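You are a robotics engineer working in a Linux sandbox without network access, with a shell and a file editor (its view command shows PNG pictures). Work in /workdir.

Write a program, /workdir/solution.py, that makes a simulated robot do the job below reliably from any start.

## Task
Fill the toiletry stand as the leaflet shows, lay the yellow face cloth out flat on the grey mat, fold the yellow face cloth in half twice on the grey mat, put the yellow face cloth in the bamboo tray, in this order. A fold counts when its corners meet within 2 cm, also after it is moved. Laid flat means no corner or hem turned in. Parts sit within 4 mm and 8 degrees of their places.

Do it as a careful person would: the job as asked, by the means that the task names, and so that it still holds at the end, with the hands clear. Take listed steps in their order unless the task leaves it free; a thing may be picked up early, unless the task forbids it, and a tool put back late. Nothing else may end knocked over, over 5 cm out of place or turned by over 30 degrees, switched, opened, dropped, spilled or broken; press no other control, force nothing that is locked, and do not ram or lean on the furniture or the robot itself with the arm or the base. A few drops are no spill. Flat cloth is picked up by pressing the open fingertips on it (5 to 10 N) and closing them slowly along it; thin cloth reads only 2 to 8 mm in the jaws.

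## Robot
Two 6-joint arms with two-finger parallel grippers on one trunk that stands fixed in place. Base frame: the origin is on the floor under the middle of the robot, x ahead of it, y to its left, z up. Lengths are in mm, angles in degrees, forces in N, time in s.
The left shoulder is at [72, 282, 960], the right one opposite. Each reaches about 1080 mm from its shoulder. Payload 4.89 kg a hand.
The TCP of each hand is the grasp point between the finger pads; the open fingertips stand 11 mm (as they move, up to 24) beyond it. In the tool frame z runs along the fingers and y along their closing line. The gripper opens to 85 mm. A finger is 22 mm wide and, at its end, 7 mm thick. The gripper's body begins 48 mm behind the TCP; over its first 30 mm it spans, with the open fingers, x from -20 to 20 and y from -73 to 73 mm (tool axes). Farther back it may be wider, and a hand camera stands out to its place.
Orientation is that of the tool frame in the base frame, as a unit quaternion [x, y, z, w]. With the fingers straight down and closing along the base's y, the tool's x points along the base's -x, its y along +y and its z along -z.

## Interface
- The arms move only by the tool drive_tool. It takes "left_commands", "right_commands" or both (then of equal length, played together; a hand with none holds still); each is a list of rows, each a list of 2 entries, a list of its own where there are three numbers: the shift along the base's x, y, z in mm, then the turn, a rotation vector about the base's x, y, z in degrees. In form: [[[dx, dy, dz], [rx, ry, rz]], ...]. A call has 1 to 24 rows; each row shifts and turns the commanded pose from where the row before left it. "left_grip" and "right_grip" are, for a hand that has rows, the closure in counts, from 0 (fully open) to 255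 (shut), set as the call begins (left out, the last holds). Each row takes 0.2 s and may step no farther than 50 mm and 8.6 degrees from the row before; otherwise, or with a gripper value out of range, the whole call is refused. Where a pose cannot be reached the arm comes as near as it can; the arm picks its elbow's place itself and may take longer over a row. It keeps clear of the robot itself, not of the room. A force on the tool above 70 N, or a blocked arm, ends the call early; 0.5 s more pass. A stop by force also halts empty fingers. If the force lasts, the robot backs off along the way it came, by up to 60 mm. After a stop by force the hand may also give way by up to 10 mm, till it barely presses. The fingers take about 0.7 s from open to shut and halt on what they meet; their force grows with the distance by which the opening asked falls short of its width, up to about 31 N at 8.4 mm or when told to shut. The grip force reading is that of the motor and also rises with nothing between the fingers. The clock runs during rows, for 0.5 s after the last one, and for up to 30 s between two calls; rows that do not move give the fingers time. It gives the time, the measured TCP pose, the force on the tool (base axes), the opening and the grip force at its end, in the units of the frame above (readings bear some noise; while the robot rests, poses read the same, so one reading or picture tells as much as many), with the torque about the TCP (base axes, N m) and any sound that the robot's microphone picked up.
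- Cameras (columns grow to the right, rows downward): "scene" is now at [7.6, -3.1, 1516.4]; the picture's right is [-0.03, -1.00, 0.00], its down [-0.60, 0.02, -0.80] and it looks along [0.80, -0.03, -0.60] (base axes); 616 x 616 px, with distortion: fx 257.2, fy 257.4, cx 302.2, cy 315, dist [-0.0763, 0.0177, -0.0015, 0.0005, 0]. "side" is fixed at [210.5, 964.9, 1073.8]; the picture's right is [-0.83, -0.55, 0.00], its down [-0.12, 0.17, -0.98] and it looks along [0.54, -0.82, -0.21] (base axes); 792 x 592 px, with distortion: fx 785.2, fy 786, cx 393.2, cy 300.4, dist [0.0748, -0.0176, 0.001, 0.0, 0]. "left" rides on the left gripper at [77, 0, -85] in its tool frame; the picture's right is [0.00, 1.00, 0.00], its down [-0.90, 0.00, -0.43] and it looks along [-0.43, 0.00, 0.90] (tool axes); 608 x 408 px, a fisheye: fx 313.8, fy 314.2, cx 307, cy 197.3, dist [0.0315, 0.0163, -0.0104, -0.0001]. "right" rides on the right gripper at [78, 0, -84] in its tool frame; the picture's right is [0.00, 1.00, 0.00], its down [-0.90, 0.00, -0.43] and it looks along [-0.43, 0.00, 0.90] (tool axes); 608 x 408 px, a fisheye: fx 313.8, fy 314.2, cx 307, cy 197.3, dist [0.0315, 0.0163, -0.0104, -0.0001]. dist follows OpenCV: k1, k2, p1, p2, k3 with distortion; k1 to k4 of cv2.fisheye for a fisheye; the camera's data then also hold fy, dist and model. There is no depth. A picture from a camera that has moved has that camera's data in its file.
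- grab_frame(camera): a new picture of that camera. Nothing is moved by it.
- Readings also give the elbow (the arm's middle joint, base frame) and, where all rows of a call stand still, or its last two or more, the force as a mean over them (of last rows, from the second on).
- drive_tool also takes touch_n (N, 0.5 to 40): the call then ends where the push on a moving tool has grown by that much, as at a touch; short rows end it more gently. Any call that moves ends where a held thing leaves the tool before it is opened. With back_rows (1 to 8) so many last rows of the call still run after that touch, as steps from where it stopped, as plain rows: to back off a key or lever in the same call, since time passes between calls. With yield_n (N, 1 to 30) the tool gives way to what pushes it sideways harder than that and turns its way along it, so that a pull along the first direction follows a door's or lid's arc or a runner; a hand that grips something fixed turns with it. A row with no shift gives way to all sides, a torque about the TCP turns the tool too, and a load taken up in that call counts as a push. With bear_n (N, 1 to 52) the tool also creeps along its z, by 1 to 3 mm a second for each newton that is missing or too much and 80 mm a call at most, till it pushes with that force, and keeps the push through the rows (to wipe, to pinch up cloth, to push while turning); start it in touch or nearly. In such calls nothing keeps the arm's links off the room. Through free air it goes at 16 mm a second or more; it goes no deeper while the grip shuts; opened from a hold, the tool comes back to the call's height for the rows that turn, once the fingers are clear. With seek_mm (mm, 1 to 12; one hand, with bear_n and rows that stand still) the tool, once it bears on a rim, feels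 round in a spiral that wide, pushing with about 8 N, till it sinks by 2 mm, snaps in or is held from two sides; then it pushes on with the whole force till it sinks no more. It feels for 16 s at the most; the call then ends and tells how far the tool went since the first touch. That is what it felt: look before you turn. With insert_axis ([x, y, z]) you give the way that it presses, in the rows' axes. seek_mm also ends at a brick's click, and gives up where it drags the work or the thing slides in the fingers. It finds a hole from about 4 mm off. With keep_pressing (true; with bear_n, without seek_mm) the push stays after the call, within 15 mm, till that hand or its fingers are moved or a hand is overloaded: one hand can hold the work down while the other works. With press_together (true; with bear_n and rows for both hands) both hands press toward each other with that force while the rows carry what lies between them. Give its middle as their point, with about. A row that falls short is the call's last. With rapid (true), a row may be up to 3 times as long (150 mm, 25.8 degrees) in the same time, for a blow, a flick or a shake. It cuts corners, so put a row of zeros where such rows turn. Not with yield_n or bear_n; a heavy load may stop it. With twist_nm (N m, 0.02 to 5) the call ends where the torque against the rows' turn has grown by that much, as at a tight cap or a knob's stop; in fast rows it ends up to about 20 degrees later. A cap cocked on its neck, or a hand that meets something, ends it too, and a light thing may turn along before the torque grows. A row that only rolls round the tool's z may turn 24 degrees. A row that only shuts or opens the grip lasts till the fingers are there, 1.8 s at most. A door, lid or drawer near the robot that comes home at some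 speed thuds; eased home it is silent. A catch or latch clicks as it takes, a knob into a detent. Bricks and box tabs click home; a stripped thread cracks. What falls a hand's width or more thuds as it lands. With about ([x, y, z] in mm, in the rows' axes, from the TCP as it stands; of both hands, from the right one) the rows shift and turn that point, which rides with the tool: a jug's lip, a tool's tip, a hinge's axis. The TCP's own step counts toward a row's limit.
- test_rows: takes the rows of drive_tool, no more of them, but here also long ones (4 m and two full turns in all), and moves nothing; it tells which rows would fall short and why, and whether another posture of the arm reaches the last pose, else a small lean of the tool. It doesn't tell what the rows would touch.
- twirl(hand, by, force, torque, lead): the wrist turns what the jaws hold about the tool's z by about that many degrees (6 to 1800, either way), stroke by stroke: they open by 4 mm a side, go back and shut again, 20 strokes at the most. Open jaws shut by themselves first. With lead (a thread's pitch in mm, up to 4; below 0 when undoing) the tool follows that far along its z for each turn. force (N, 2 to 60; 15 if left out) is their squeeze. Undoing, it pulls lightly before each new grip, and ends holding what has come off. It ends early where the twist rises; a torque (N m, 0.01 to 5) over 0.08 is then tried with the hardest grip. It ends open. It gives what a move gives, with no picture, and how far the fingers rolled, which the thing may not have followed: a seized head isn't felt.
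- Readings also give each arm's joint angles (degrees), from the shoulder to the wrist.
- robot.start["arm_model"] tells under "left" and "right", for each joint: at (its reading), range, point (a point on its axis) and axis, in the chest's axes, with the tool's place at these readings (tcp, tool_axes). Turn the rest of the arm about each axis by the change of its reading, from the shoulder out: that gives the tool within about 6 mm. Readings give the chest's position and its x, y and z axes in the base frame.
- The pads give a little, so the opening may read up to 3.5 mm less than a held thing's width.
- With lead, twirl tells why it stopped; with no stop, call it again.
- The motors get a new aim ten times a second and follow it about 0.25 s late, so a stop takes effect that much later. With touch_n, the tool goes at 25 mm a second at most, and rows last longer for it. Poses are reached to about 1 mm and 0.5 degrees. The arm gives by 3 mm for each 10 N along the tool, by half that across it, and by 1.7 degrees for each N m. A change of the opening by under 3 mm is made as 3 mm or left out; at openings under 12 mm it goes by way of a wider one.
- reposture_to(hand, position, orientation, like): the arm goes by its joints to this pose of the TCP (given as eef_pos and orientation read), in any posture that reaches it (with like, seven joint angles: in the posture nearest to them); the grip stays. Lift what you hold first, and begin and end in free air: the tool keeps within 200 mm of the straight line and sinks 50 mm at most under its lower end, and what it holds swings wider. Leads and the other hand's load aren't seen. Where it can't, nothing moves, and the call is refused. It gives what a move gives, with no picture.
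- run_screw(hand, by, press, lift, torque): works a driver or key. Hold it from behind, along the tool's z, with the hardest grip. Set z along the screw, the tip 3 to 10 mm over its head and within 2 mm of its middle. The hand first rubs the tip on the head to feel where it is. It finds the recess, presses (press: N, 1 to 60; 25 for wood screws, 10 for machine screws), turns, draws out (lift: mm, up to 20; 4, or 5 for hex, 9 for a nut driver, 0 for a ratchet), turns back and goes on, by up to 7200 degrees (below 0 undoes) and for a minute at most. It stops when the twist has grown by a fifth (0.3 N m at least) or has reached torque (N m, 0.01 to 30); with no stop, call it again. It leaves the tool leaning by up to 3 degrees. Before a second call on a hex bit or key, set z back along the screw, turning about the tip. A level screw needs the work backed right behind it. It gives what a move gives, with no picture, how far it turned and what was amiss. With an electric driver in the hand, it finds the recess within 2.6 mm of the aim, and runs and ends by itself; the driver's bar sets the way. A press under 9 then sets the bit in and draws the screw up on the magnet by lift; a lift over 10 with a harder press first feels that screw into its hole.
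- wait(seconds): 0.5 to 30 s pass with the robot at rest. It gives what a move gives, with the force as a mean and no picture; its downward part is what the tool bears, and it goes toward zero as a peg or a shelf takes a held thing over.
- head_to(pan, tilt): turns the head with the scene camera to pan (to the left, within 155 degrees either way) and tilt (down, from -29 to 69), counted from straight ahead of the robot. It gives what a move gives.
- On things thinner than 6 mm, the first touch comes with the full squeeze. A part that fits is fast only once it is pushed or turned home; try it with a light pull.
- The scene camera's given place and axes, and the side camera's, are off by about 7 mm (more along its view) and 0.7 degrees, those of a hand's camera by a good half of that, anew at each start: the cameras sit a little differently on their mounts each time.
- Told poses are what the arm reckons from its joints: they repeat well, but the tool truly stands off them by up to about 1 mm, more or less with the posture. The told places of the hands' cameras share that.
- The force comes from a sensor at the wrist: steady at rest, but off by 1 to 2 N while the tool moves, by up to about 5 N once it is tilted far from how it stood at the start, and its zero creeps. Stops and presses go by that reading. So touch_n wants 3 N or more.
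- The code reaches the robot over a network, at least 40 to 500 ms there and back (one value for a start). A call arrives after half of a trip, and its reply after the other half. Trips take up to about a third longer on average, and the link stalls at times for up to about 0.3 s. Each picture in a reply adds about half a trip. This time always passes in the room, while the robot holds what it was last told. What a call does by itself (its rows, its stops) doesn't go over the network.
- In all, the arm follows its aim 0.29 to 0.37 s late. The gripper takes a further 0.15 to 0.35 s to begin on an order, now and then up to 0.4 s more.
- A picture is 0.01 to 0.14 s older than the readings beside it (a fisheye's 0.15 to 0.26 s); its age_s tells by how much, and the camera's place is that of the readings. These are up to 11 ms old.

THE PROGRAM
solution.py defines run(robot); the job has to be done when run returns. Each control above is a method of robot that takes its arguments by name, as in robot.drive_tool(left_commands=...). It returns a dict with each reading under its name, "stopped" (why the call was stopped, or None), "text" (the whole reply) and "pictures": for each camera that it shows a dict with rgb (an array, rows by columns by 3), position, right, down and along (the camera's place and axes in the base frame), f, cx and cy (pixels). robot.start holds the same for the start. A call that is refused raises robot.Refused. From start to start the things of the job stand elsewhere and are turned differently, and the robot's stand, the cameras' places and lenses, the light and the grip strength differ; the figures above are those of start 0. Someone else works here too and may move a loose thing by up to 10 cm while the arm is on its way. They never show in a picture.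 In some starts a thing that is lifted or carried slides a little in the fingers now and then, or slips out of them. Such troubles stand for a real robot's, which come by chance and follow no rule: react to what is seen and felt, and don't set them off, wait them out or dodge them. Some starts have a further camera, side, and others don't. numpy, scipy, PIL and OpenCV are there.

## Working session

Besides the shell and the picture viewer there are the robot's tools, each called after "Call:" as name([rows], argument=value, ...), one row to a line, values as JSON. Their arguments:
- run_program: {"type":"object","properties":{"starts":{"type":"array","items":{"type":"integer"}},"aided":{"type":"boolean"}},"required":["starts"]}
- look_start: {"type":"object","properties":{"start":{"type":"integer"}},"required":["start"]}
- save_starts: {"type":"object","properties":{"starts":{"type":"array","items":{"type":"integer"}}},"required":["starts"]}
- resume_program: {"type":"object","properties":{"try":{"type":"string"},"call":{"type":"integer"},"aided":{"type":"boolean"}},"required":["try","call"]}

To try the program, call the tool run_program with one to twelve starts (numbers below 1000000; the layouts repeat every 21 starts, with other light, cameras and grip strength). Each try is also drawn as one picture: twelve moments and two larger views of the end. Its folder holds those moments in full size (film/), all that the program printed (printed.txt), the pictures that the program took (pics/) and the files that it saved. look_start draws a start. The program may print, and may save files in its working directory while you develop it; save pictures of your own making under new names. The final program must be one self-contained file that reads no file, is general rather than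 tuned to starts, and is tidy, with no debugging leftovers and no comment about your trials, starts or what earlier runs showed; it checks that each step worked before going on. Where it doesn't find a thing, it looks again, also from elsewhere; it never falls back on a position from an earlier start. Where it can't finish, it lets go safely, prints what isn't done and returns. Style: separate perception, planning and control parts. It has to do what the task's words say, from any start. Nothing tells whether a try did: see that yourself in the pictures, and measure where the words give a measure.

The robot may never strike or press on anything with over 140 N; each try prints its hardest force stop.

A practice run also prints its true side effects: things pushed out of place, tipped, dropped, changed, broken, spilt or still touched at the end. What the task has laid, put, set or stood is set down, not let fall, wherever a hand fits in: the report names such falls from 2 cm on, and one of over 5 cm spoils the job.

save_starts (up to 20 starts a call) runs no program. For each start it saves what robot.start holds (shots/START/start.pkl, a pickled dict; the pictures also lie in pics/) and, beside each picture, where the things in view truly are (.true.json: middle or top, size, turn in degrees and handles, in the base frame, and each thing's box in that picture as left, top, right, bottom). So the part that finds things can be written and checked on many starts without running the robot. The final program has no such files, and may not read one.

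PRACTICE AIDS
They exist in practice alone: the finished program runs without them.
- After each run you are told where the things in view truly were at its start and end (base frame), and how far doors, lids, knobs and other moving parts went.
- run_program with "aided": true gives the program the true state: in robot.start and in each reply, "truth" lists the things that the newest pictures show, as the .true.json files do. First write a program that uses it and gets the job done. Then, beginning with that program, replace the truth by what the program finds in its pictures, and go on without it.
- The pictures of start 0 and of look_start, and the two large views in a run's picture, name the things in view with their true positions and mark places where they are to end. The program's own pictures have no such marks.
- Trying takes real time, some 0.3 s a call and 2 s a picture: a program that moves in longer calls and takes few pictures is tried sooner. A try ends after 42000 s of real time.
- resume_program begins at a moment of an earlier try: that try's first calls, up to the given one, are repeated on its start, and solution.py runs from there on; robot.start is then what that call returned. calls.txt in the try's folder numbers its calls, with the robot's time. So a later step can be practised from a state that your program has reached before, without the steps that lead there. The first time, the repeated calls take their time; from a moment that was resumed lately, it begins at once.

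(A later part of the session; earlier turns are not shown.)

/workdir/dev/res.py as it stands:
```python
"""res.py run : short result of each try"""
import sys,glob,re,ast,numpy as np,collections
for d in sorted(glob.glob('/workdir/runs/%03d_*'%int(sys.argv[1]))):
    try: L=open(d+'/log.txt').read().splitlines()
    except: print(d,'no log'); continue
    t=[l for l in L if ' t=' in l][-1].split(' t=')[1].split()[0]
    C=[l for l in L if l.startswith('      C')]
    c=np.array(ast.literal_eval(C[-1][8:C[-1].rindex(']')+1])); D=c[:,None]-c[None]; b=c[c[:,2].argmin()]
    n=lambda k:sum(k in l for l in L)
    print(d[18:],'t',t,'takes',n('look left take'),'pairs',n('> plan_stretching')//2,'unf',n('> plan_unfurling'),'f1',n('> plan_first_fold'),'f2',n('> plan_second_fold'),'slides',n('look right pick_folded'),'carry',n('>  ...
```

Call:
run_program(starts=[22,23,41,38,21,25,26,27,28,29,30,31], aided=true)

```text
start 22: the program ran to its end; ended at 2376 s after 965 calls; force stops 0; side effects: none; picture: runs/051_start22/film.png
truly, at the start (base frame, mm): toiletry stand middle [757.0, 157.0, 751.0], turned -87.0 degrees; footed soap dish middle [707.0, 274.0, 756.0], turned 126.0 degrees; shampoo bottle middle [1044.0, 295.0, 782.0], turned 138.0 degrees; shower gel bottle middle [699.0, 401.0, 782.0], turned 0.0 degrees; lotion bottle middle [876.0, 294.0, 782.0], turned -134.0 degrees; tooth mug middle [790.0, 422.0, 777.0], turned -33.0 degrees; round guest soap middle [614.0, 294.0, 750.0], turned 41.0 degrees; yellow face cloth middle [980.0, -471.0, 758.0], its own corners [[1070.0, -406.0, 743.0], [1003.0, -538.0, 743.0], [949.0, -569.0, 743.0], [898.0, -352.0, 747.0]], 36% lying open; grey mat top [785.0, -100.0, 743.0], turned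 -90.0 degrees; bamboo tray top [731.0, -418.0, 746.0], turned -83.0 degrees; bamboo tray middle [731.0, -418.0, 753.0], turned -83.0 degrees
truly, at the end (base frame, mm): toiletry stand middle [757.0, 157.0, 751.0], turned -87.0 degrees; footed soap dish middle [643.0, 152.0, 762.0], turned 113.0 degrees; shampoo bottle middle [708.0, 155.0, 788.0], turned 123.0 degrees; shower gel bottle middle [763.0, 158.0, 788.0], turned -19.0 degrees; lotion bottle middle [816.0, 160.0, 788.0], turned -145.0 degrees; tooth mug middle [878.0, 163.0, 783.0], turned -51.0 degrees; round guest soap middle [642.0, 152.0, 782.0], turned 28.0 degrees; yellow face cloth middle [726.0, -420.0, 760.0], its own corners [[675.0, -490.0, 749.0], [678.0, -491.0, 759.0], [670.0, -482.0, 767.0], [700.0, -483.0, 749.0]], 26% lying open; grey mat top [785.0, -100.0, 743.0], turned -90.0 degrees; bamboo tray top [731.0, -418.0, 746.0], turned -83.0 degrees; bamboo tray middle [731.0, -418.0, 753.0], turned -83.0 degrees

start 23: the program ran to its end; ended at 1081 s after 460 calls; force stops 0; side effects: none; picture: runs/051_start23/film.png
truly, at the start (base frame, mm): toiletry stand middle [785.0, 250.0, 751.0], turned -90.0 degrees; footed soap dish middle [639.0, 353.0, 756.0], turned -101.0 degrees; shampoo bottle middle [831.0, 325.0, 782.0], turned -151.0 degrees; shower gel bottle middle [943.0, 424.0, 782.0], turned 72.0 degrees; lotion bottle middle [854.0, 404.0, 782.0], turned -142.0 degrees; tooth mug middle [939.0, 341.0, 777.0], turned 2.0 degrees; round guest soap middle [683.0, 554.0, 750.0], turned 155.0 degrees; yellow face cloth middle [991.0, -328.0, 760.0], its own corners [[1052.0, -236.0, 743.0], [1046.0, -376.0, 743.0], [1014.0, -432.0, 743.0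], [871.0, -253.0, 748.0]], 36% lying open; grey mat top [785.0, 0.0, 743.0], turned -90.0 degrees; bamboo tray top [709.0, -328.0, 746.0], turned -90.0 degrees; bamboo tray middle [709.0, -328.0, 753.0], turned -90.0 degrees
truly, at the end (base frame, mm): toiletry stand middle [785.0, 250.0, 751.0], turned -90.0 degrees; footed soap dish middle [670.0, 249.0, 762.0], turned -111.0 degrees; shampoo bottle middle [735.0, 250.0, 788.0], turned -90.0 degrees; shower gel bottle middle [790.0, 250.0, 788.0], turned 65.0 degrees; lotion bottle middle [844.0, 250.0, 788.0], turned 177.0 degrees; tooth mug middle [907.0, 250.0, 783.0], turned 41.0 degrees; round guest soap middle [670.0, 249.0, 782.0], turned 114.0 degrees; yellow face cloth middle [707.0, -332.0, 758.0], its own corners [[632.0, -396.0, 757.0], [645.0, -402.0, 758.0], [646.0, -391.0, 749.0], [629.0, -382.0, 769.0]], 28% lying open; grey mat top [785.0, 0.0, 743.0], turned -90.0 degrees; bamboo tray top [709.0, -328.0, 746.0], turned -90.0 degrees; bamboo tray middle [709.0, -328.0, 753.0], turned -90.0 degrees

start 41: the program ran to its end; ended at 2190 s after 948 calls; force stops 0; side effects: none; picture: runs/051_start41/film.png
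truly, at the start (base frame, mm): toiletry stand middle [804.0, 148.0, 751.0], turned -90.0 degrees; footed soap dish middle [974.0, 314.0, 756.0], turned -1.0 degrees; shampoo bottle middle [791.0, 328.0, 782.0], turned 156.0 degrees; shower gel bottle middle [907.0, 258.0, 782.0], turned -115.0 degrees; lotion bottle middle [847.0, 447.0, 782.0], turned -177.0 degrees; tooth mug middle [657.0, 257.0, 777.0], turned -37.0 degrees; round guest soap middle [671.0, 398.0, 750.0], turned 36.0 degrees; yellow face cloth middle [1030.0, -380.0, 758.0], its own corners [[1092.0, -291.0, 743.0], [1073.0, -434.0, 743.0], [1035.0, -485.0, 743.0], [912.0, -299.0, 748.0]], 34% lying open; grey mat top [785.0, -100.0, 743.0], turned -90.0 degrees; bamboo tray top [716.0, -412.0, 746.0], turned -97.0 degrees; bamboo tray middle [716.0, -412.0, 753.0], turned -97.0 degrees
truly, at the end (base frame, mm): toiletry stand middle [804.0, 148.0, 751.0], turned -90.0 degrees; footed soap dish middle [688.0, 149.0, 762.0], turned -18.0 degrees; shampoo bottle middle [755.0, 149.0, 788.0], turned 143.0 degrees; shower gel bottle middle [808.0, 148.0, 788.0], turned -124.0 degrees; lotion bottle middle [862.0, 147.0, 788.0], turned 163.0 degrees; tooth mug middle [924.0, 147.0, 783.0], turned -39.0 degrees; round guest soap middle [689.0, 149.0, 782.0], turned 19.0 degrees; yellow face cloth middle [734.0, -104.0, 749.0], its own corners [[660.0, -244.0, 746.0], [670.0, 44.0, 746.0], [667.0, 27.0, 762.0], [679.0, -257.0, 754.0]], 52% lying open; grey mat top [785.0, -100.0, 743.0], turned -90.0 degrees; bamboo tray top [716.0, -412.0, 746.0], turned -97.0 degrees; bamboo tray middle [716.0, -412.0, 753.0], turned -97.0 degrees

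start 38: the program ran to its end; ended at 2319 s after 950 calls; force stops 0; side effects: none; picture: runs/051_start38/film.png
truly, at the start (base frame, mm): toiletry stand middle [812.0, 346.0, 751.0], turned -86.0 degrees; footed soap dish middle [760.0, 461.0, 756.0], turned -29.0 degrees; shampoo bottle middle [964.0, 542.0, 782.0], turned 26.0 degrees; shower gel bottle middle [642.0, 513.0, 782.0], turned 42.0 degrees; lotion bottle middle [874.0, 561.0, 782.0], turned -125.0 degrees; tooth mug middle [944.0, 460.0, 777.0], turned 31.0 degrees; round guest soap middle [700.0, 588.0, 750.0], turned 26.0 degrees; yellow face cloth middle [995.0, -181.0, 759.0], its own corners [[1064.0, -95.0, 743.0], [1036.0, -237.0, 743.0], [998.0, -285.0, 743.0], [892.0, -87.0, 748.0]], 35% lying open; grey mat top [785.0, 100.0, 743.0], turned -90.0 degrees; bamboo tray top [729.0, -253.0, 746.0], turned -89.0 degrees; bamboo tray middle [729.0, -253.0, 753.0], turned -89.0 degrees
truly, at the end (base frame, mm): toiletry stand middle [812.0, 346.0, 751.0], turned -86.0 degrees; footed soap dish middle [698.0, 338.0, 762.0], turned -40.0 degrees; shampoo bottle middle [763.0, 342.0, 788.0], turned 12.0 degrees; shower gel bottle middle [818.0, 346.0, 788.0], turned 27.0 degrees; lotion bottle middle [872.0, 349.0, 788.0], turned -140.0 degrees; tooth mug middle [934.0, 353.0, 783.0], turned 9.0 degrees; round guest soap middle [698.0, 338.0, 782.0], turned 6.0 degrees; yellow face cloth middle [611.0, 7.0, 751.0], its own corners [[549.0, -62.0, 753.0], [554.0, -66.0, 737.0], [558.0, -68.0, 730.0], [561.0, -59.0, 725.0]], 27% lying open; grey mat top [785.0, 100.0, 743.0], turned -90.0 degrees; bamboo tray top [729.0, -253.0, 746.0], turned -89.0 degrees

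start 21: the program ran to its end; ended at 2198 s after 869 calls; force stops 0; side effects: none; picture: runs/051_start21/film.png
truly, at the start (base frame, mm): toiletry stand middle [830.0, 246.0, 751.0], turned -95.0 degrees; footed soap dish middle [700.0, 412.0, 756.0], turned -83.0 degrees; shampoo bottle middle [920.0, 478.0, 782.0], turned 65.0 degrees; shower gel bottle middle [847.0, 354.0, 782.0], turned -103.0 degrees; lotion bottle middle [626.0, 459.0, 782.0], turned -79.0 degrees; tooth mug middle [962.0, 366.0, 777.0], turned 63.0 degrees; round guest soap middle [826.0, 516.0, 750.0], turned 36.0 degrees; yellow face cloth middle [991.0, -355.0, 758.0], its own corners [[1059.0, -271.0, 743.0], [1026.0, -414.0, 743.0], [986.0, -458.0, 743.0], [886.0, -264.0, 748.0]], 35% lying open; grey mat top [785.0, 0.0, 743.0], turned -90.0 degrees; bamboo tray top [736.0, -317.0, 746.0], turned -89.0 degrees; bamboo tray middle [736.0, -317.0, 753.0], turned -89.0 degrees
truly, at the end (base frame, mm): toiletry stand middle [830.0, 246.0, 751.0], turned -95.0 degrees; footed soap dish middle [716.0, 257.0, 762.0], turned -96.0 degrees; shampoo bottle middle [781.0, 251.0, 788.0], turned 48.0 degrees; shower gel bottle middle [835.0, 246.0, 788.0], turned -111.0 degrees; lotion bottle middle [889.0, 240.0, 788.0], turned -95.0 degrees; tooth mug middle [951.0, 235.0, 783.0], turned 38.0 degrees; round guest soap middle [716.0, 257.0, 782.0], turned 14.0 degrees; yellow face cloth middle [836.0, 4.0, 749.0], its own corners [[830.0, 155.0, 747.0], [813.0, -133.0, 746.0], [737.0, -144.0, 746.0], [737.0, 142.0, 754.0]], 66% lying open; grey mat top [785.0, 0.0, 743.0], turned -90.0 degrees; bamboo tray top [736.0, -318.0, 746.0], turned -89.0 degrees

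start 25: the program ran to its end; ended at 2200 s after 770 calls; force stops 0; side effects: none; picture: runs/051_start25/film.png
truly, at the start (base frame, mm): toiletry stand middle [808.0, 251.0, 751.0], turned -95.0 degrees; footed soap dish middle [869.0, 351.0, 756.0], turned 171.0 degrees; shampoo bottle middle [688.0, 528.0, 782.0], turned 43.0 degrees; shower gel bottle middle [725.0, 375.0, 782.0], turned -121.0 degrees; lotion bottle middle [899.0, 435.0, 782.0], turned -98.0 degrees; tooth mug middle [822.0, 510.0, 777.0], turned -132.0 degrees; round guest soap middle [655.0, 433.0, 750.0], turned -22.0 degrees; yellow face cloth middle [1021.0, -300.0, 757.0], its own corners [[1083.0, -207.0, 743.0], [1063.0, -355.0, 743.0], [1021.0, -406.0, 743.0], [907.0, -212.0, 748.0]], 37% lying open; grey mat top [785.0, 0.0, 743.0], turned -90.0 degrees; bamboo tray top [720.0, -321.0, 746.0], turned -81.0 degrees; bamboo tray middle [720.0, -321.0, 753.0], turned -81.0 degrees
truly, at the end (base frame, mm): toiletry stand middle [808.0, 251.0, 751.0], turned -95.0 degrees; footed soap dish middle [694.0, 262.0, 762.0], turned 162.0 degrees; shampoo bottle middle [759.0, 256.0, 788.0], turned 21.0 degrees; shower gel bottle middle [813.0, 251.0, 788.0], turned -130.0 degrees; lotion bottle middle [867.0, 245.0, 788.0], turned -111.0 degrees; tooth mug middle [928.0, 240.0, 783.0], turned -151.0 degrees; round guest soap middle [695.0, 263.0, 782.0], turned -36.0 degrees; yellow face cloth middle [834.0, -11.0, 750.0], its own corners [[689.0, 79.0, 746.0], [795.0, -179.0, 754.0], [781.0, -104.0, 746.0], [868.0, 157.0, 747.0]], 64% lying open; grey mat top [785.0, 0.0, 743.0], turned -90.0 degrees; bamboo tray top [720.0, -321.0, 746.0], turned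 -81.0 degrees; bamboo tray middle [720.0, -321.0, 753.0], turned -81.0 degrees

start 26: the program ran to its end; ended at 2436 s after 1024 calls; force stops 0; side effects: none; picture: runs/051_start26/film.png
truly, at the start (base frame, mm): toiletry stand middle [798.0, 211.0, 751.0], turned -89.0 degrees; footed soap dish middle [642.0, 312.0, 756.0], turned -130.0 degrees; shampoo bottle middle [808.0, 333.0, 782.0], turned 121.0 degrees; shower gel bottle middle [888.0, 358.0, 782.0], turned -159.0 degrees; lotion bottle middle [759.0, 449.0, 782.0], turned -153.0 degrees; tooth mug middle [738.0, 301.0, 777.0], turned -23.0 degrees; round guest soap middle [690.0, 407.0, 750.0], turned -71.0 degrees; yellow face cloth middle [1001.0, -354.0, 757.0], its own corners [[1084.0, -278.0, 743.0], [1029.0, -418.0, 743.0], [979.0, -457.0, 743.0], [920.0, -240.0, 747.0]], 36% lying open; grey mat top [785.0, -50.0, 743.0], turned -90.0 degrees; bamboo tray top [724.0, -410.0, 746.0], turned -85.0 degrees; bamboo tray middle [724.0, -410.0, 753.0], turned -85.0 degrees
truly, at the end (base frame, mm): toiletry stand middle [798.0, 209.0, 751.0], turned -89.0 degrees; footed soap dish middle [683.0, 207.0, 762.0], turned -125.0 degrees; shampoo bottle middle [748.0, 208.0, 788.0], turned 111.0 degrees; shower gel bottle middle [803.0, 208.0, 788.0], turned -171.0 degrees; lotion bottle middle [858.0, 209.0, 788.0], turned -171.0 degrees; tooth mug middle [920.0, 210.0, 783.0], turned -12.0 degrees; round guest soap middle [683.0, 207.0, 782.0], turned -92.0 degrees; yellow face cloth middle [830.0, -50.0, 748.0], its own corners [[832.0, -189.0, 764.0], [727.0, -193.0, 746.0], [723.0, 92.0, 746.0], [828.0, 87.0, 762.0]], 69% lying open; grey mat top [785.0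, -50.0, 743.0], turned -90.0 degrees; bamboo tray top [724.0, -410.0, 746.0], turned -85.0 degrees; bamboo tray middle [724.0, -410.0, 753.0], turned -85.0 degrees

start 27: the program ran to its end; ended at 2074 s after 901 calls; force stops 0; side effects: none; picture: runs/051_start27/film.png
truly, at the start (base frame, mm): toiletry stand middle [782.0, 245.0, 751.0], turned -91.0 degrees; footed soap dish middle [877.0, 377.0, 756.0], turned 0.0 degrees; shampoo bottle middle [887.0, 547.0, 782.0], turned 13.0 degrees; shower gel bottle middle [980.0, 262.0, 782.0], turned 54.0 degrees; lotion bottle middle [711.0, 334.0, 782.0], turned -162.0 degrees; tooth mug middle [802.0, 368.0, 777.0], turned -6.0 degrees; round guest soap middle [814.0, 521.0, 750.0], turned -1.0 degrees; yellow face cloth middle [984.0, -329.0, 760.0], its own corners [[1045.0, -236.0, 743.0], [1036.0, -377.0, 743.0], [1005.0, -432.0, 743.0], [865.0, -254.0, 748.0]], 36% lying open; grey mat top [785.0, 0.0, 743.0], turned -90.0 degrees; bamboo tray top [712.0, -332.0, 746.0], turned -93.0 degrees; bamboo tray middle [712.0, -332.0, 753.0], turned -93.0 degrees
truly, at the end (base frame, mm): toiletry stand middle [782.0, 245.0, 751.0], turned -91.0 degrees; footed soap dish middle [667.0, 246.0, 762.0], turned -12.0 degrees; shampoo bottle middle [733.0, 245.0, 788.0], turned -10.0 degrees; shower gel bottle middle [786.0, 244.0, 788.0], turned 49.0 degrees; lotion bottle middle [840.0, 245.0, 788.0], turned -168.0 degrees; tooth mug middle [903.0, 243.0, 783.0], turned -14.0 degrees; round guest soap middle [667.0, 245.0, 782.0], turned -27.0 degrees; yellow face cloth middle [801.0, 9.0, 747.0], its own corners [[687.0, 166.0, 749.0], [648.0, -116.0, 755.0], [929.0, -144.0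, 746.0], [915.0, 133.0, 746.0]], 94% lying open; grey mat top [785.0, 0.0, 743.0], turned -90.0 degrees; bamboo tray top [712.0, -332.0, 746.0], turned -93.0 degrees; bamboo tray middle [712.0, -332.0, 753.0], turned -93.0 degrees

start 28: the program ran to its end; ended at 1000 s after 441 calls; force stops 0; side effects: none; picture: runs/051_start28/film.png
truly, at the start (base frame, mm): toiletry stand middle [804.0, 232.0, 751.0], turned -90.0 degrees; footed soap dish middle [676.0, 327.0, 756.0], turned -68.0 degrees; shampoo bottle middle [663.0, 450.0, 782.0], turned -62.0 degrees; shower gel bottle middle [953.0, 510.0, 782.0], turned 20.0 degrees; lotion bottle middle [804.0, 388.0, 782.0], turned 113.0 degrees; tooth mug middle [955.0, 427.0, 777.0], turned -175.0 degrees; round guest soap middle [981.0, 315.0, 750.0], turned 171.0 degrees; yellow face cloth middle [974.0, -349.0, 759.0], its own corners [[1036.0, -261.0, 743.0], [1017.0, -404.0, 743.0], [976.0, -454.0, 743.0], [857.0, -269.0, 748.0]], 35% lying open; grey mat top [785.0, 0.0, 743.0], turned -90.0 degrees; bamboo tray top [713.0, -356.0, 746.0], turned -87.0 degrees; bamboo tray middle [713.0, -356.0, 753.0], turned -87.0 degrees
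truly, at the end (base frame, mm): toiletry stand middle [804.0, 232.0, 751.0], turned -90.0 degrees; footed soap dish middle [689.0, 233.0, 762.0], turned -46.0 degrees; shampoo bottle middle [756.0, 232.0, 788.0], turned -80.0 degrees; shower gel bottle middle [809.0, 232.0, 788.0], turned 1.0 degrees; lotion bottle middle [864.0, 232.0, 788.0], turned 102.0 degrees; tooth mug middle [926.0, 232.0, 783.0], turned -142.0 degrees; round guest soap middle [690.0, 232.0, 782.0], turned 131.0 degrees; yellow face cloth middle [708.0, -360.0, 761.0], its own corners [[647.0, -419.0, 775.0], [661.0, -431.0, 762.0], [675.0, -433.0, 749.0], [703.0, -406.0, 749.0]], 27% lying open; grey mat top [785.0, 0.0, 743.0], turned -90.0 degrees; bamboo tray top [713.0, -356.0, 746.0], turned -87.0 degrees; bamboo tray middle [713.0, -356.0, 753.0], turned -87.0 degrees

start 29: the program ran to its end; ended at 2380 s after 1012 calls; force stops 0; side effects: none; picture: runs/051_start29/film.png
truly, at the start (base frame, mm): toiletry stand middle [794.0, 245.0, 751.0], turned -86.0 degrees; footed soap dish middle [729.0, 392.0, 756.0], turned -69.0 degrees; shampoo bottle middle [836.0, 382.0, 782.0], turned -71.0 degrees; shower gel bottle middle [783.0, 554.0, 782.0], turned 116.0 degrees; lotion bottle middle [964.0, 499.0, 782.0], turned -131.0 degrees; tooth mug middle [931.0, 383.0, 777.0], turned 141.0 degrees; round guest soap middle [721.0, 489.0, 750.0], turned 74.0 degrees; yellow face cloth middle [1015.0, -328.0, 759.0], its own corners [[1077.0, -239.0, 743.0], [1065.0, -377.0, 743.0], [1033.0, -432.0, 743.0], [897.0, -248.0, 748.0]], 36% lying open; grey mat top [785.0, 0.0, 743.0], turned -90.0 degrees; bamboo tray top [715.0, -334.0, 746.0], turned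 -88.0 degrees; bamboo tray middle [715.0, -334.0, 753.0], turned -88.0 degrees
truly, at the end (base frame, mm): toiletry stand middle [794.0, 245.0, 751.0], turned -86.0 degrees; footed soap dish middle [680.0, 238.0, 762.0], turned -84.0 degrees; shampoo bottle middle [745.0, 242.0, 788.0], turned -83.0 degrees; shower gel bottle middle [799.0, 245.0, 788.0], turned 92.0 degrees; lotion bottle middle [853.0, 249.0, 788.0], turned -148.0 degrees; tooth mug middle [915.0, 252.0, 783.0], turned 133.0 degrees; round guest soap middle [680.0, 238.0, 782.0], turned 53.0 degrees; yellow face cloth middle [674.0, 43.0, 752.0], its own corners [[679.0, 186.0, 748.0], [729.0, 80.0, 765.0], [623.0, -136.0, 746.0], [813.0, -46.0, 746.0]], 60% lying open; grey mat top [785.0, 0.0, 743.0], turned -90.0 degrees; bamboo tray top [715.0, -334.0, 746.0], turned -88.0 degrees; bamboo tray middle [715.0, -334.0, 753.0], turned -88.0 degrees

start 30: the program ran to its end; ended at 2275 s after 987 calls; force stops 0; side effects: none; picture: runs/051_start30/film.png
truly, at the start (base frame, mm): toiletry stand middle [790.0, 154.0, 751.0], turned -95.0 degrees; footed soap dish middle [728.0, 443.0, 756.0], turned -119.0 degrees; shampoo bottle middle [641.0, 448.0, 782.0], turned -120.0 degrees; shower gel bottle middle [859.0, 278.0, 782.0], turned -11.0 degrees; lotion bottle middle [641.0, 253.0, 782.0], turned 53.0 degrees; tooth mug middle [933.0, 283.0, 777.0], turned -36.0 degrees; round guest soap middle [739.0, 309.0, 750.0], turned -74.0 degrees; yellow face cloth middle [1010.0, -401.0, 758.0], its own corners [[1074.0, -308.0, 743.0], [1047.0, -457.0, 744.0], [1012.0, -501.0, 743.0], [902.0, -314.0, 747.0]], 35% lying open; grey mat top [785.0, -100.0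, 743.0], turned -90.0 degrees; bamboo tray top [699.0, -460.0, 746.0], turned -91.0 degrees; bamboo tray middle [699.0, -460.0, 753.0], turned -91.0 degrees
truly, at the end (base frame, mm): toiletry stand middle [790.0, 154.0, 751.0], turned -95.0 degrees; footed soap dish middle [676.0, 165.0, 762.0], turned -144.0 degrees; shampoo bottle middle [741.0, 158.0, 788.0], turned -144.0 degrees; shower gel bottle middle [796.0, 154.0, 788.0], turned -21.0 degrees; lotion bottle middle [850.0, 150.0, 788.0], turned 65.0 degrees; tooth mug middle [911.0, 144.0, 783.0], turned -45.0 degrees; round guest soap middle [676.0, 164.0, 782.0], turned -88.0 degrees; yellow face cloth middle [606.0, -177.0, 748.0], its own corners [[556.0, -245.0, 716.0], [551.0, -254.0, 726.0], [543.0, -238.0, 735.0], [562.0, -239.0, 710.0]], 25% lying open; grey mat top [785.0, -100.0, 743.0], turned -90.0 degrees; bamboo tray top [699.0, -460.0, 746.0], turned -91.0 degrees; bamboo tray middle [699.0, -460.0, 753.0], turned -91.0 degrees

start 31: the program ran to its end; ended at 2194 s after 936 calls; force stops 0; side effects: none; picture: runs/051_start31/film.png
truly, at the start (base frame, mm): toiletry stand middle [834.0, 301.0, 751.0], turned -88.0 degrees; footed soap dish middle [617.0, 399.0, 756.0], turned 17.0 degrees; shampoo bottle middle [825.0, 409.0, 782.0], turned 129.0 degrees; shower gel bottle middle [736.0, 623.0, 782.0], turned 5.0 degrees; lotion bottle middle [884.0, 529.0, 782.0], turned -26.0 degrees; tooth mug middle [942.0, 435.0, 777.0], turned -64.0 degrees; round guest soap middle [640.0, 488.0, 750.0], turned -126.0 degrees; yellow face cloth middle [1009.0, -288.0, 760.0], its own corners [[1074.0, -199.0, 743.0], [1060.0, -339.0, 743.0], [1027.0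, -392.0, 743.0], [892.0, -208.0, 748.0]], 35% lying open; grey mat top [785.0, 50.0, 743.0], turned -90.0 degrees; bamboo tray top [715.0, -251.0, 746.0], turned -94.0 degrees; bamboo tray middle [715.0, -251.0, 753.0], turned -94.0 degrees
truly, at the end (base frame, mm): toiletry stand middle [834.0, 301.0, 751.0], turned -88.0 degrees; footed soap dish middle [719.0, 298.0, 762.0], turned 8.0 degrees; shampoo bottle middle [785.0, 300.0, 788.0], turned 121.0 degrees; shower gel bottle middle [839.0, 302.0, 788.0], turned -22.0 degrees; lotion bottle middle [894.0, 304.0, 788.0], turned -41.0 degrees; tooth mug middle [955.0, 306.0, 783.0], turned -72.0 degrees; round guest soap middle [719.0, 298.0, 782.0], turned -145.0 degrees; yellow face cloth middle [733.0, -27.0, 755.0], its own corners [[664.0, -97.0, 752.0], [669.0, -96.0, 758.0], [666.0, -91.0, 768.0], [664.0, -90.0, 746.0]], 27% lying open; grey mat top [785.0, 50.0, 743.0], turned -90.0 degrees; bamboo tray top [715.0, -251.0, 746.0], turned -94.0 degrees
```

```bash
cd /workdir/dev; python3 res.py 51 | cut -c1-105; python3 stages.py 51 > /tmp/st.txt; tail -4 /tmp/st.txt; sed -n '/start30/,/start31/p' /tmp/st.txt | cut -c1-110 | head -50
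```

```text
start21 t 2197 takes 7 pairs 29 unf 7 f1 3 f2 3 slides 10 carry 0 xy 313 3d 313 [[-77, -11, 0], [16, 288,
start22 t 2376 takes 6 pairs 16 unf 10 f1 6 f2 6 slides 26 carry 1 xy 30 3d 35 [[25, 7, 0], [3, -1, 10], 
start23 t 1081 takes 8 pairs 4 unf 4 f1 2 f2 2 slides 6 carry 1 xy 26 3d 28 [[-14, -5, 8], [-1, -11, 9], 
start25 t 2199 takes 6 pairs 35 unf 4 f1 1 f2 1 slides 5 carry 0 xy 344 3d 344 [[92, -183, 0], [179, 78, 
start26 t 2436 takes 7 pairs 18 unf 14 f1 5 f2 5 slides 25 carry 0 xy 301 3d 302 [[-4, 285, 0], [101, 280
start27 t 2074 takes 6 pairs 28 unf 8 f1 3 f2 3 slides 15 carry 0 xy 393 3d 393 [[0, 0, 0], [-242, 310, 3
start28 t 1000 takes 6 pairs 4 unf 5 f1 2 f2 2 slides 6 carry 1 xy 57 3d 63 [[0, 0, 0], [-14, 2, 13], [-2
start29 t 2380 takes 6 pairs 18 unf 14 f1 5 f2 5 slides 25 carry 0 xy 327 3d 327 [[0, 0, 0], [56, 322, 2]
start30 t 2275 takes 6 pairs 19 unf 10 f1 6 f2 5 slides 25 carry 0 xy 19 3d 32 [[-6, -6, 7], [-11, -15, 1
start31 t 2194 takes 6 pairs 20 unf 9 f1 5 f2 5 slides 18 carry 1 xy 8 3d 22 [[0, -7, 6], [5, -6, 12], [2
start38 t 2319 takes 6 pairs 23 unf 7 f1 5 f2 5 slides 25 carry 0 xy 12 3d 31 [[-3, -9, 5], [-7, -7, 12],
start41 t 2190 takes 7 pairs 22 unf 11 f1 5 f2 4 slides 15 carry 0 xy 301 3d 301 [[10, 288, 0], [19, -13,
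half 46 mean [[-2.5, -10.0, 11.6], [1.3, -6.5, 9.2]] sd [[11.2, 5.0, 5.5], [7.4, 3.8, 4.1]]
fold2 43 mean [[0.8, -6.5, 5.7], [0.9, -8.0, 11.1], [3.0, 1.1, 20.7]] sd [[5.6, 4.6, 1.8], [5.4, 4.8, 1.9], [4.8, 4.0, 2.9]]
push 201 mean [[-4.0, -6.6, 8.7], [-6.1, -8.1, 14.6], [-7.9, 1.4, 24.8]] sd [[6.8, 4.6, 4.4], [6.3, 4.9, 4.9], [8.6, 4.2, 5.5]]
tray 2 mean [[-12.9, -6.9, 4.5], [-18.2, -5.3, 9.0], [-23.6, 6.6, 19.0]] sd [[13.0, 4.2, 4.5], [4.8, 1.1, 1.0], [5.8, 0.6, 1.0]]
051_start30
  flat [283.4 286.9] b4.0 w4.4 z[0,2,1,0]
  half T [142.3 289.5] b3.3 w6.9 [[5,-7,18],[-1,-6,9]]
  fold2 T [143.8 146.9] b10.3 w6.9 [[-1,-6,5],[5,-13,8],[0,1,23]] xy15
  push  T [143.6 143.7] b10.9 w8.7 [[-12,-6,12],[-7,-14,20],[-21,2,31]] xy21
  push  T [144.2 143.6] b11.3 w9.3 [[-12,-6,12],[-7,-14,20],[-21,1,31]] xy21
  push  T [144. 143.8] b11.7 w9.0 [[-12,-6,12],[-7,-14,20],[-21,2,31]] xy21
  push  T [143.9 143.7] b11.6 w8.9 [[-12,-6,12],[-7,-14,20],[-21,2,31]] xy21
  push  T [144.2 144. ] b12.0 w9.1 [[-12,-6,12],[-7,-14,20],[-21,2,31]] xy21
  flat [280.7 285.8] b4.0 w6.9 z[0,7,0,3]
  half T [143.9 287.5] b4.2 w7.1 [[-4,-4,11],[-6,-6,6]]
  fold2 T [141. 147.1] b6.2 w4.5 [[-7,-4,5],[-3,-12,14],[0,5,19]] xy17
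  push  T [144.4 144. ] b5.0 w3.3 [[-7,-5,4],[-6,-11,15],[-5,6,18]] xy17
  push  T [143.6 143.9] b4.8 w3.3 [[-7,-5,4],[-6,-11,15],[-5,6,18]] xy17
  push  T [143.8 144.1] b5.2 w3.6 [[-7,-5,4],[-6,-11,15],[-5,6,18]] xy17
  push  T [144. 143.9] b4.9 w3.4 [[-7,-5,4],[-6,-11,15],[-5,6,18]] xy17
  push  T [143.9 144.4] b5.3 w3.6 [[-7,-5,4],[-6,-11,15],[-5,6,18]] xy17
  flat [287.5 285.5] b3.2 w3.5 z[1,3,0,0]
  half T [142.5 290.8] b10.2 w8.4 [[-5,-18,7],[16,-6,14]]
  fold2 T [142.6 141.7] b11.5 w8.2 [[-3,5,7],[14,-8,12],[0,6,26]] xy21
  push  T [143.6 142.4] b12.0 w10.5 [[-13,3,15],[1,-8,27],[-16,3,33]] xy20
  push  T [143.3 142. ] b11.3 w9.9 [[-13,3,15],[1,-8,27],[-16,3,33]] xy20
  push  T [143.7 142.4] b12.5 w10.8 [[-13,3,15],[1,-8,27],[-16,3,33]] xy20
  push  T [143.5 142.1] b11.9 w10.3 [[-13,3,15],[1,-8,27],[-16,3,33]] xy20
  push  T [143.2 142.1] b11.9 w10.5 [[-13,3,15],[1,-8,27],[-16,3,33]] xy20
  flat [281.1 278.8] b3.3 w6.8 z[4,0,2,3]
  flat [285.7 280.9] b1.9 w5.0 z[1,9,5,0]
  half T [145.5 290. ] b7.2 w5.6 [[-12,-13,11],[13,-5,6]]
  fold2 T [146. 138.1] b7.1 w4.9 [[14,-3,6],[-7,5,8],[2,5,18]] xy22
  push  T [146.2 137.2] b5.4 w7.9 [[11,-3,11],[-9,4,7],[-1,5,19]] xy22
  push  T [146.3 137.8] b5.5 w7.5 [[11,-3,11],[-9,4,7],[-1,5,19]] xy22
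  push  T [146.4 137.1] b5.2 w7.8 [[11,-3,11],[-9,4,7],[-1,5,19]] xy22
  push  T [146.2 137. ] b5.2 w7.7 [[11,-3,11],[-9,4,7],[-1,5,19]] xy22
  push  T [146.2 137.2] b5.7 w7.8 [[11,-3,11],[-9,4,7],[-1,5,19]] xy22
  flat [283.5 286.4] b4.4 w6.1 z[0,0,0,5]
  half T [140.1 288.1] b4.4 w4.8 [[3,-7,17],[1,-6,5]]
  fold2 T [141.1 145. ] b7.1 w5.1 [[0,-5,5],[4,-14,12],[5,1,22]] xy15
  push  T [140.5 142.3] b6.1 w4.6 [[-4,-6,6],[-5,-15,16],[-10,2,24]] xy17
  push  T [138.6 142. ] b7.6 w5.3 [[-5,-6,7],[-8,-14,16],[-15,2,26]] xy18
  push  T [137.4 141.8] b7.3 w5.1 [[-5,-6,7],[-9,-14,16],[-16,2,25]] xy18
  push  T [137.1 141.1] b6.5 w5.0 [[-6,-6,7],[-12,-14,17],[-18,2,26]] xy19
  push  T [136.9 141.8] b6.3 w5.0 [[-6,-6,7],[-12,-14,17],[-18,2,26]] xy19
051_start31
```

```bash
cd /workdir/dev; f=../runs/051_start30/log.txt; n=$(grep -n "plan_push" $f | head -1 | cut -d: -f1); sed -n "$n,+34p" $f | cut -c1-175; for s in 21 22 23 25 26 27 28 29 30 31 38 41; do echo -n "$s: "; grep -E "plan_edge_grip" ../runs/051_start$s/log.txt | awk '{print ($3=="None")?"N":"G"}' | tr -d '\n'; echo; done
```

```text
   > plan_push (Pose([ 824.6 -168.8  758.1] y3 l[0. 0.]), Pose([ 692.2 -169.4  758.1] y-0 l[ 0. -0.]))
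   > plan_edge_grip None
[231] stand_aside t=454 L[ 584.5  329.7 1043.3] y-0 l[0 0] F[0 0 0] w84.8 g0
[232] push t=458 R[ 825. -169.  800.] y3 l[0 0] F[0 0 0] w85.1 g0
[233] push t=461 R[ 825.2 -168.9  759.6] y3 l[0 0] F[0 0 1] w85.1 g0 touch_n=4
[234] push t=466 R[ 691.2 -169.   758. ] y-1 l[0 0] F[ 0 -1  1] w85.1 g0
      C [[540, -236, 745], [554, -251, 734], [549, -243, 726], [561, -237, 714]] 0.26 785
[235] push t=468 R[ 701.1 -169.4  820.6] y-1 l[0 0] F[ 0 -1  0] w85.1 g0
[236] locate_tray t=471 L[ 585.6  330.1 1044.2] y-0 l[0 0] F[0 0 0] w84.8 g0 R[ 725.6 -429.  1103.9] y0 l[0 0] F[-1  0  0] w85.1 g0
[237] look right locate_tray
   > find_tray Rect([ 700.7 -459.3], -1.27, [195. 195.], 767.09)
[238] pick_folded t=474 L[ 585.7  330.1 1044.3] y0 l[0 0] F[0 0 0] w84.8 g0 R[ 607.3 -169.7  974.8] y0 l[0 0] F[0 0 1] w85.1 g0
[239] look right pick_folded
   > find_cloth Cloth([143.6 143.7] b10.9 w8.7 whole=True [[683, -101], [541, -102], [544, -249], [689, -241]])
   > judge_folded True
   > plan_edge_grip None
   > plan_push (Pose([ 710.9 -170.1  758.1] y2 l[0. 0.]), Pose([ 692.  -170.9  758.1] y-0 l[ 0. -0.]))
   > plan_edge_grip None
[240] push t=477 R[ 710.6 -170.   800.6] y2 l[0 0] F[-1  0  1] w85.1 g0
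[241] push t=480 R[ 710.7 -170.2  759.3] y2 l[0 0] F[0 0 0] w85.1 g0 touch_n=4
[242] push t=482 R[ 692.3 -170.   757.8] y-0 l[0 0] F[ 0 -1  1] w85.1 g0
[243] push t=484 R[ 701.6 -170.7  820.6] y-0 l[0 0] F[0 0 0] w85.1 g0
[244] locate_tray t=487 L[ 585.1  330.  1043.8] y-0 l[0 0] F[-1  0  0] w84.8 g0 R[ 724.4 -430.  1104.1] y-0 l[0 0] F[0 0 0] w85.1 g0
[245] look right locate_tray
   > find_tray Rect([ 700.7 -459.6], -1.28, [195. 195.], 767.09)
[246] pick_folded t=491 L[ 585.   330.2 1043.9] y0 l[0 0] F[-1 -1  0] w84.8 g0 R[ 607.5 -170.6  975.5] y0 l[0 0] F[0 0 1] w85.1 g0
[247] look right pick_folded
   > find_cloth Cloth([144.2 143.6] b11.3 w9.3 whole=True [[684, -101], [541, -102], [543, -248], [689, -241]])
   > judge_folded True
   > plan_edge_grip None
   > plan_push (Pose([ 711.2 -170.3  758.1] y2 l[0. 0.]), Pose([ 692.7 -171.   758.1] y-0 l[ 0. -0.]))
   > plan_edge_grip None
[248] push t=493 R[ 710.6 -170.4  799.6] y1 l[0 0] F[-1 -1  1] w85.1 g0
[249] push t=496 R[ 712.  -170.2  759. ] y1 l[0 0] F[0 0 1] w85.1 g0 touch_n=4
[250] push t=498 R[ 693.  -171.4  758.2] y-0 l[0 0] F[0 0 0] w85.1 g0
21: NNNNNNNNNNNNNNNNNNNN
22: NNNNNNNNNNNNNNNNNNNNNNNNNNNNNNNNNNNNNNNNNNNNNNNNNNNG
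23: NNNNNNNNNNNG
25: NNNNNNNNNN
26: NNNNNNNNNNNNNNNNNNNNNNNNNNNNNNNNNNNNNNNNNNNNNNNNNN
27: NNNNNNNNNNNNNNNNNNNNNNNNNNNNNN
28: NNNNNNNNNNNG
29: NNNNNNNNNNNNNNNNNNNNNNNNNNNNNNNNNNNNNNNNNNNNNNNNNN
30: NNNNNNNNNNNNNNNNNNNNNNNNNNNNNNNNNNNNNNNNNNNNNNNNNN
31: NNNNNNNNNNNNNNNNNNNNNNNNNGNNNNNNNNNN
38: NNNNNNNNNNNNNNNNNNNNNNNNNNNNNNNNNNNNNNNNNNNNNNNNNN
41: NNNNNNNNNNNNNNNNNNNNNNNNNNNNNN
```

```bash
cd /workdir/dev; grep -E "start|flat|half|fold2" /tmp/st.txt | head -n -3 | awk '/start/{printf "\n%s\n",$0;next} /flat/{f=$0;next} /half/{h=$0;next} {print f h $0}' | sed 's/  */ /g;s/\.[0-9]*//g;s/flat //;s/half T//;s/fold2 T//;s/\[ /[/g;s/ \]/]/g' | cut -c1-170
```

```text
051_start21
 [280 286] b3 w4 z[0,1,2,0]  [143 291] b3 w6 [[-1,-12,17],[1,-7,9]]  [141 146] b5 w3 [[0,-8,5],[0,-9,11],[2,2,24]] xy11
 [274 286] b6 w6 z[1,0,4,0]  [124 290] b10 w7 [[34,-7,12],[35,-6,15]] fold2 F [121 160] b5 w21 [[-4,57,3],[-29,14,21],[-20,47,22]] xy57
 [283 286] b3 w5 z[0,6,2,0]  [141 287] b2 w4 [[0,-9,11],[0,-6,5]]  [144 144] b6 w5 [[1,-6,5],[4,-9,10],[3,1,21]] xy10

051_start22
 [283 287] b3 w3 z[3,3,2,0]  [144 290] b5 w7 [[8,-5,17],[-2,-2,6]]  [143 147] b11 w7 [[-2,-2,5],[6,-9,8],[-1,5,19]] xy16
 [287 286] b6 w6 z[0,4,4,1]  [143 287] b5 w3 [[22,-6,7],[7,-1,15]]  [148 141] b8 w6 [[21,-8,11],[-2,7,13],[6,-1,14]] xy27
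 [284 284] b7 w5 z[0,2,0,0]  [144 291] b5 w9 [[-7,-12,18],[0,-9,10]]  [140 146] b5 w3 [[0,-9,5],[-3,-9,11],[3,3,23]] xy13
 [287 286] b4 w4 z[7,4,2,5]  [146 285] b4 w8 [[21,1,1],[-6,5,4]]  [152 137] b7 w9 [[-5,5,4],[21,-5,14],[-5,13,17]] xy32
 [286 283] b4 w5 z[1,9,0,0]  [143 287] b3 w6 [[-2,-10,6],[-2,-5,8]]  [143 146] b5 w3 [[-2,-5,7],[1,-10,13],[1,4,22]] xy14
 [284 285] b4 w4 z[0,4,0,0]  [145 291] b5 w8 [[-3,-9,12],[-1,-7,9]]  [141 145] b4 w3 [[-1,-7,8],[-3,-7,14],[0,3,25]] xy10

051_start23
 [282 284] b2 w4 z[0,0,0,0]  [145 292] b8 w6 [[-11,-12,16],[2,-10,10]]  [141 147] b5 w3 [[0,-10,5],[-1,-11,11],[9,-2,20]] xy13
 [288 285] b3 w5 z[3,4,0,1]  [141 289] b6 w4 [[-3,-8,6],[4,-5,10]]  [142 144] b5 w4 [[3,-6,7],[-1,-6,13],[0,4,21]] xy10

051_start25
 [287 286] b3 w5 z[1,6,6,0]  [140 288] b4 w3 [[1,-8,17],[3,-4,5]]  [141 147] b6 w3 [[3,-4,4],[2,-11,9],[0,2,18]] xy13

051_start26
 [281 287] b3 w3 z[0,0,0,0]  [142 293] b6 w5 [[-5,-12,6],[7,-10,17]]  [143 139] b6 w6 [[4,-10,8],[-3,-4,11],[0,-2,24]] xy10
 [281 286] b3 w6 z[0,0,0,2]  [142 290] b4 w6 [[-5,-13,14],[5,-11,10]]  [141 147] b5 w3 [[5,-11,5],[-2,-11,10],[2,-1,25]] xy12
 [283 283] b3 w5 z[6,3,3,3]  [142 289] b5 w5 [[1,-8,13],[-1,-10,5]]  [142 144] b6 w4 [[-1,-10,5],[3,-12,14],[1,-1,18]] xy12
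 [289 286] b3 w5 z[0,0,9,0]  [141 290] b4 w7 [[8,-10,6],[2,-6,20]]  [149 141] b7 w5 [[-2,-5,12],[8,-2,14],[0,1,27]] xy10
 [273 288] b4 w4 z[0,0,0,0]  [145 292] b8 w7 [[-23,-13,15],[-3,-12,11]]  [147 146] b9 w6 [[-4,-11,5],[-5,-12,11],[16,-6,21]] xy22

051_start27
 [287 284] b3 w5 z[0,0,1,11]  [138 290] b6 w5 [[0,-16,6],[6,-9,11]]  [147 141] b6 w5 [[6,-10,8],[4,-7,14],[3,-3,20]] xy12
 [284 285] b3 w5 z[0,2,0,5]  [147 292] b5 w6 [[-7,-10,10],[-1,-9,10]]  [143 143] b6 w4 [[-1,-10,7],[-5,-4,11],[1,0,22]] xy10
 [279 284] b7 w5 z[0,0,0,0]  [135 289] b6 w7 [[-8,-6,7],[-1,0,12]]  [141 141] b7 w5 [[-5,0,5],[-5,-4,11],[1,4,24]] xy11

051_start28
 [278 285] b3 w4 z[0,0,1,0]  [144 290] b10 w8 [[-16,-13,11],[-1,-10,8]]  [141 144] b5 w5 [[-2,-10,5],[-3,-11,11],[14,-3,21]] xy18
 [281 284] b2 w3 z[0,0,2,0]  [140 289] b4 w6 [[3,-11,19],[2,-7,9]]  [138 146] b4 w3 [[2,-8,5],[2,-10,11],[0,4,24]] xy14

051_start29
 [283 284] b2 w5 z[0,1,0,0]  [147 295] b10 w8 [[-13,-14,12],[-2,-11,8]]  [143 148] b5 w3 [[-2,-11,5],[-3,-13,11],[8,-5,20]] xy14
 [283 287] b3 w5 z[0,0,0,0]  [146 293] b10 w7 [[-10,-13,19],[-8,-9,9]]  [144 149] b6 w4 [[-8,-10,5],[-8,-11,11],[2,-3,21]] xy14
 [285 282] b4 w5 z[0,9,13,0]  [140 290] b4 w3 [[2,-9,9],[5,-7,11]]  [146 149] b8 w5 [[2,-7,7],[5,-13,13],[2,-1,19]] xy13
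 [284 288] b4 w3 z[2,2,0,1]  [147 291] b5 w7 [[4,-7,17],[-2,-6,12]]  [143 151] b9 w6 [[-3,-7,5],[1,-14,8],[-1,0,17]] xy14
 [283 282] b5 w6 z[1,8,1,0]  [144 291] b4 w7 [[-5,-13,8],[-1,-12,10]]  [141 144] b4 w3 [[-1,-13,6],[-1,-12,13],[3,-6,21]] xy13

051_start30
 [283 286] b4 w4 z[0,2,1,0]  [142 289] b3 w6 [[5,-7,18],[-1,-6,9]]  [143 146] b10 w6 [[-1,-6,5],[5,-13,8],[0,1,23]] xy15
 [280 285] b4 w6 z[0,7,0,3]  [143 287] b4 w7 [[-4,-4,11],[-6,-6,6]]  [141 147] b6 w4 [[-7,-4,5],[-3,-12,14],[0,5,19]] xy17
 [287 285] b3 w3 z[1,3,0,0]  [142 290] b10 w8 [[-5,-18,7],[16,-6,14]]  [142 141] b11 w8 [[-3,5,7],[14,-8,12],[0,6,26]] xy21
 [285 280] b1 w5 z[1,9,5,0]  [145 290] b7 w5 [[-12,-13,11],[13,-5,6]]  [146 138] b7 w4 [[14,-3,6],[-7,5,8],[2,5,18]] xy22
 [283 286] b4 w6 z[0,0,0,5]  [140 288] b4 w4 [[3,-7,17],[1,-6,5]]  [141 145] b7 w5 [[0,-5,5],[4,-14,12],[5,1,22]] xy15

051_start31
 [289 284] b6 w6 z[4,13,0,8]  [142 288] b6 w4 [[-10,9,3],[3,-3,5]]  [147 139] b6 w4 [[3,-4,5],[13,-1,11],[3,3,15]] xy13
 [281 282] b4 w5 z[0,0,0,0]  [141 288] b6 w6 [[-2,-12,17],[5,-11,13]]  [143 146] b4 w3 [[3,-11,5],[2,-12,11],[2,-3,18]] xy12
 [281 285] b3 w3 z[0,0,0,0]  [142 291] b3 w5 [[3,-10,21],[1,-8,9]]  [142 146] b5 w4 [[0,-9,5],[1,-11,10],[2,1,19]] xy12
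 [282 285] b5 w5 z[0,9,0,0]  [145 292] b14 w11 [[-15,-15,4],[6,-9,17]]  [144 143] b7 w7 [[2,-10,5],[1,-8,11],[13,-3,23]] xy13

051_start38
 [281 285] b3 w3 z[0,2,1,0]  [142 291] b4 w7 [[1,-12,18],[-1,-7,8]]  [142 145] b5 w4 [[-1,-8,5],[1,-8,11],[2,1,21]] xy9
 [281 286] b8 w5 z[0,17,1,5]  [140 290] b4 w5 [[-1,-6,4],[3,-8,14]]  [142 144] b6 w4 [[1,-8,6],[-1,-4,11],[1,5,17]] xy13
 [276 276] b7 w9 z[0,0,0,0]  [147 285] b9 w9 [[-24,-21,11],[-19,-6,0]]  [147 142] b9 w7 [[19,7,0],[-1,-1,6],[20,7,20]] xy22
 [284 282] b3 w4 z[0,11,4,10]  [139 287] b5 w3 [[-1,-3,6],[1,1,6]]  [144 140] b6 w4 [[2,1,6],[-1,-2,11],[-1,9,17]] xy11
 [285 281] b5 w5 z[0,0,6,0]  [141 289] b4 w7 [[3,-17,20],[-1,-9,7]]  [143 143] b5 w3 [[-2,-10,5],[-1,-7,11],[2,-3,23]] xy10

051_start41
 [285 282] b3 w5 z[0,7,5,3]  [143 292] b5 w8 [[-7,-14,15],[5,-12,2]]  [144 147] b4 w3 [[5,-12,5],[0,-14,10],[7,-3,19]] xy14
 [283 286] b5 w5 z[0,1,3,0]  [143 292] b4 w5 [[1,-6,19],[-2,-4,8]]  [144 148] b7 w5 [[-2,-4,6],[3,-11,9],[1,3,21]] xy14
 [289 286] b5 w7 z[0,8,1,10]  [143 291] b6 w7 [[-5,-11,12],[-3,-6,5]]  [144 145] b5 w3 [[-3,-6,5],[-1,-5,11],[1,1,19]] xy8
 [282 283] b4 w6 z[4,0,8,2]  [151 276] b6 w9 [[-34,-14,0],[-8,3,15]] fold2 F [155 124] b13 w33 [[-10,3,4],[-2,-11,17],[27,13,29]] xy38
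```

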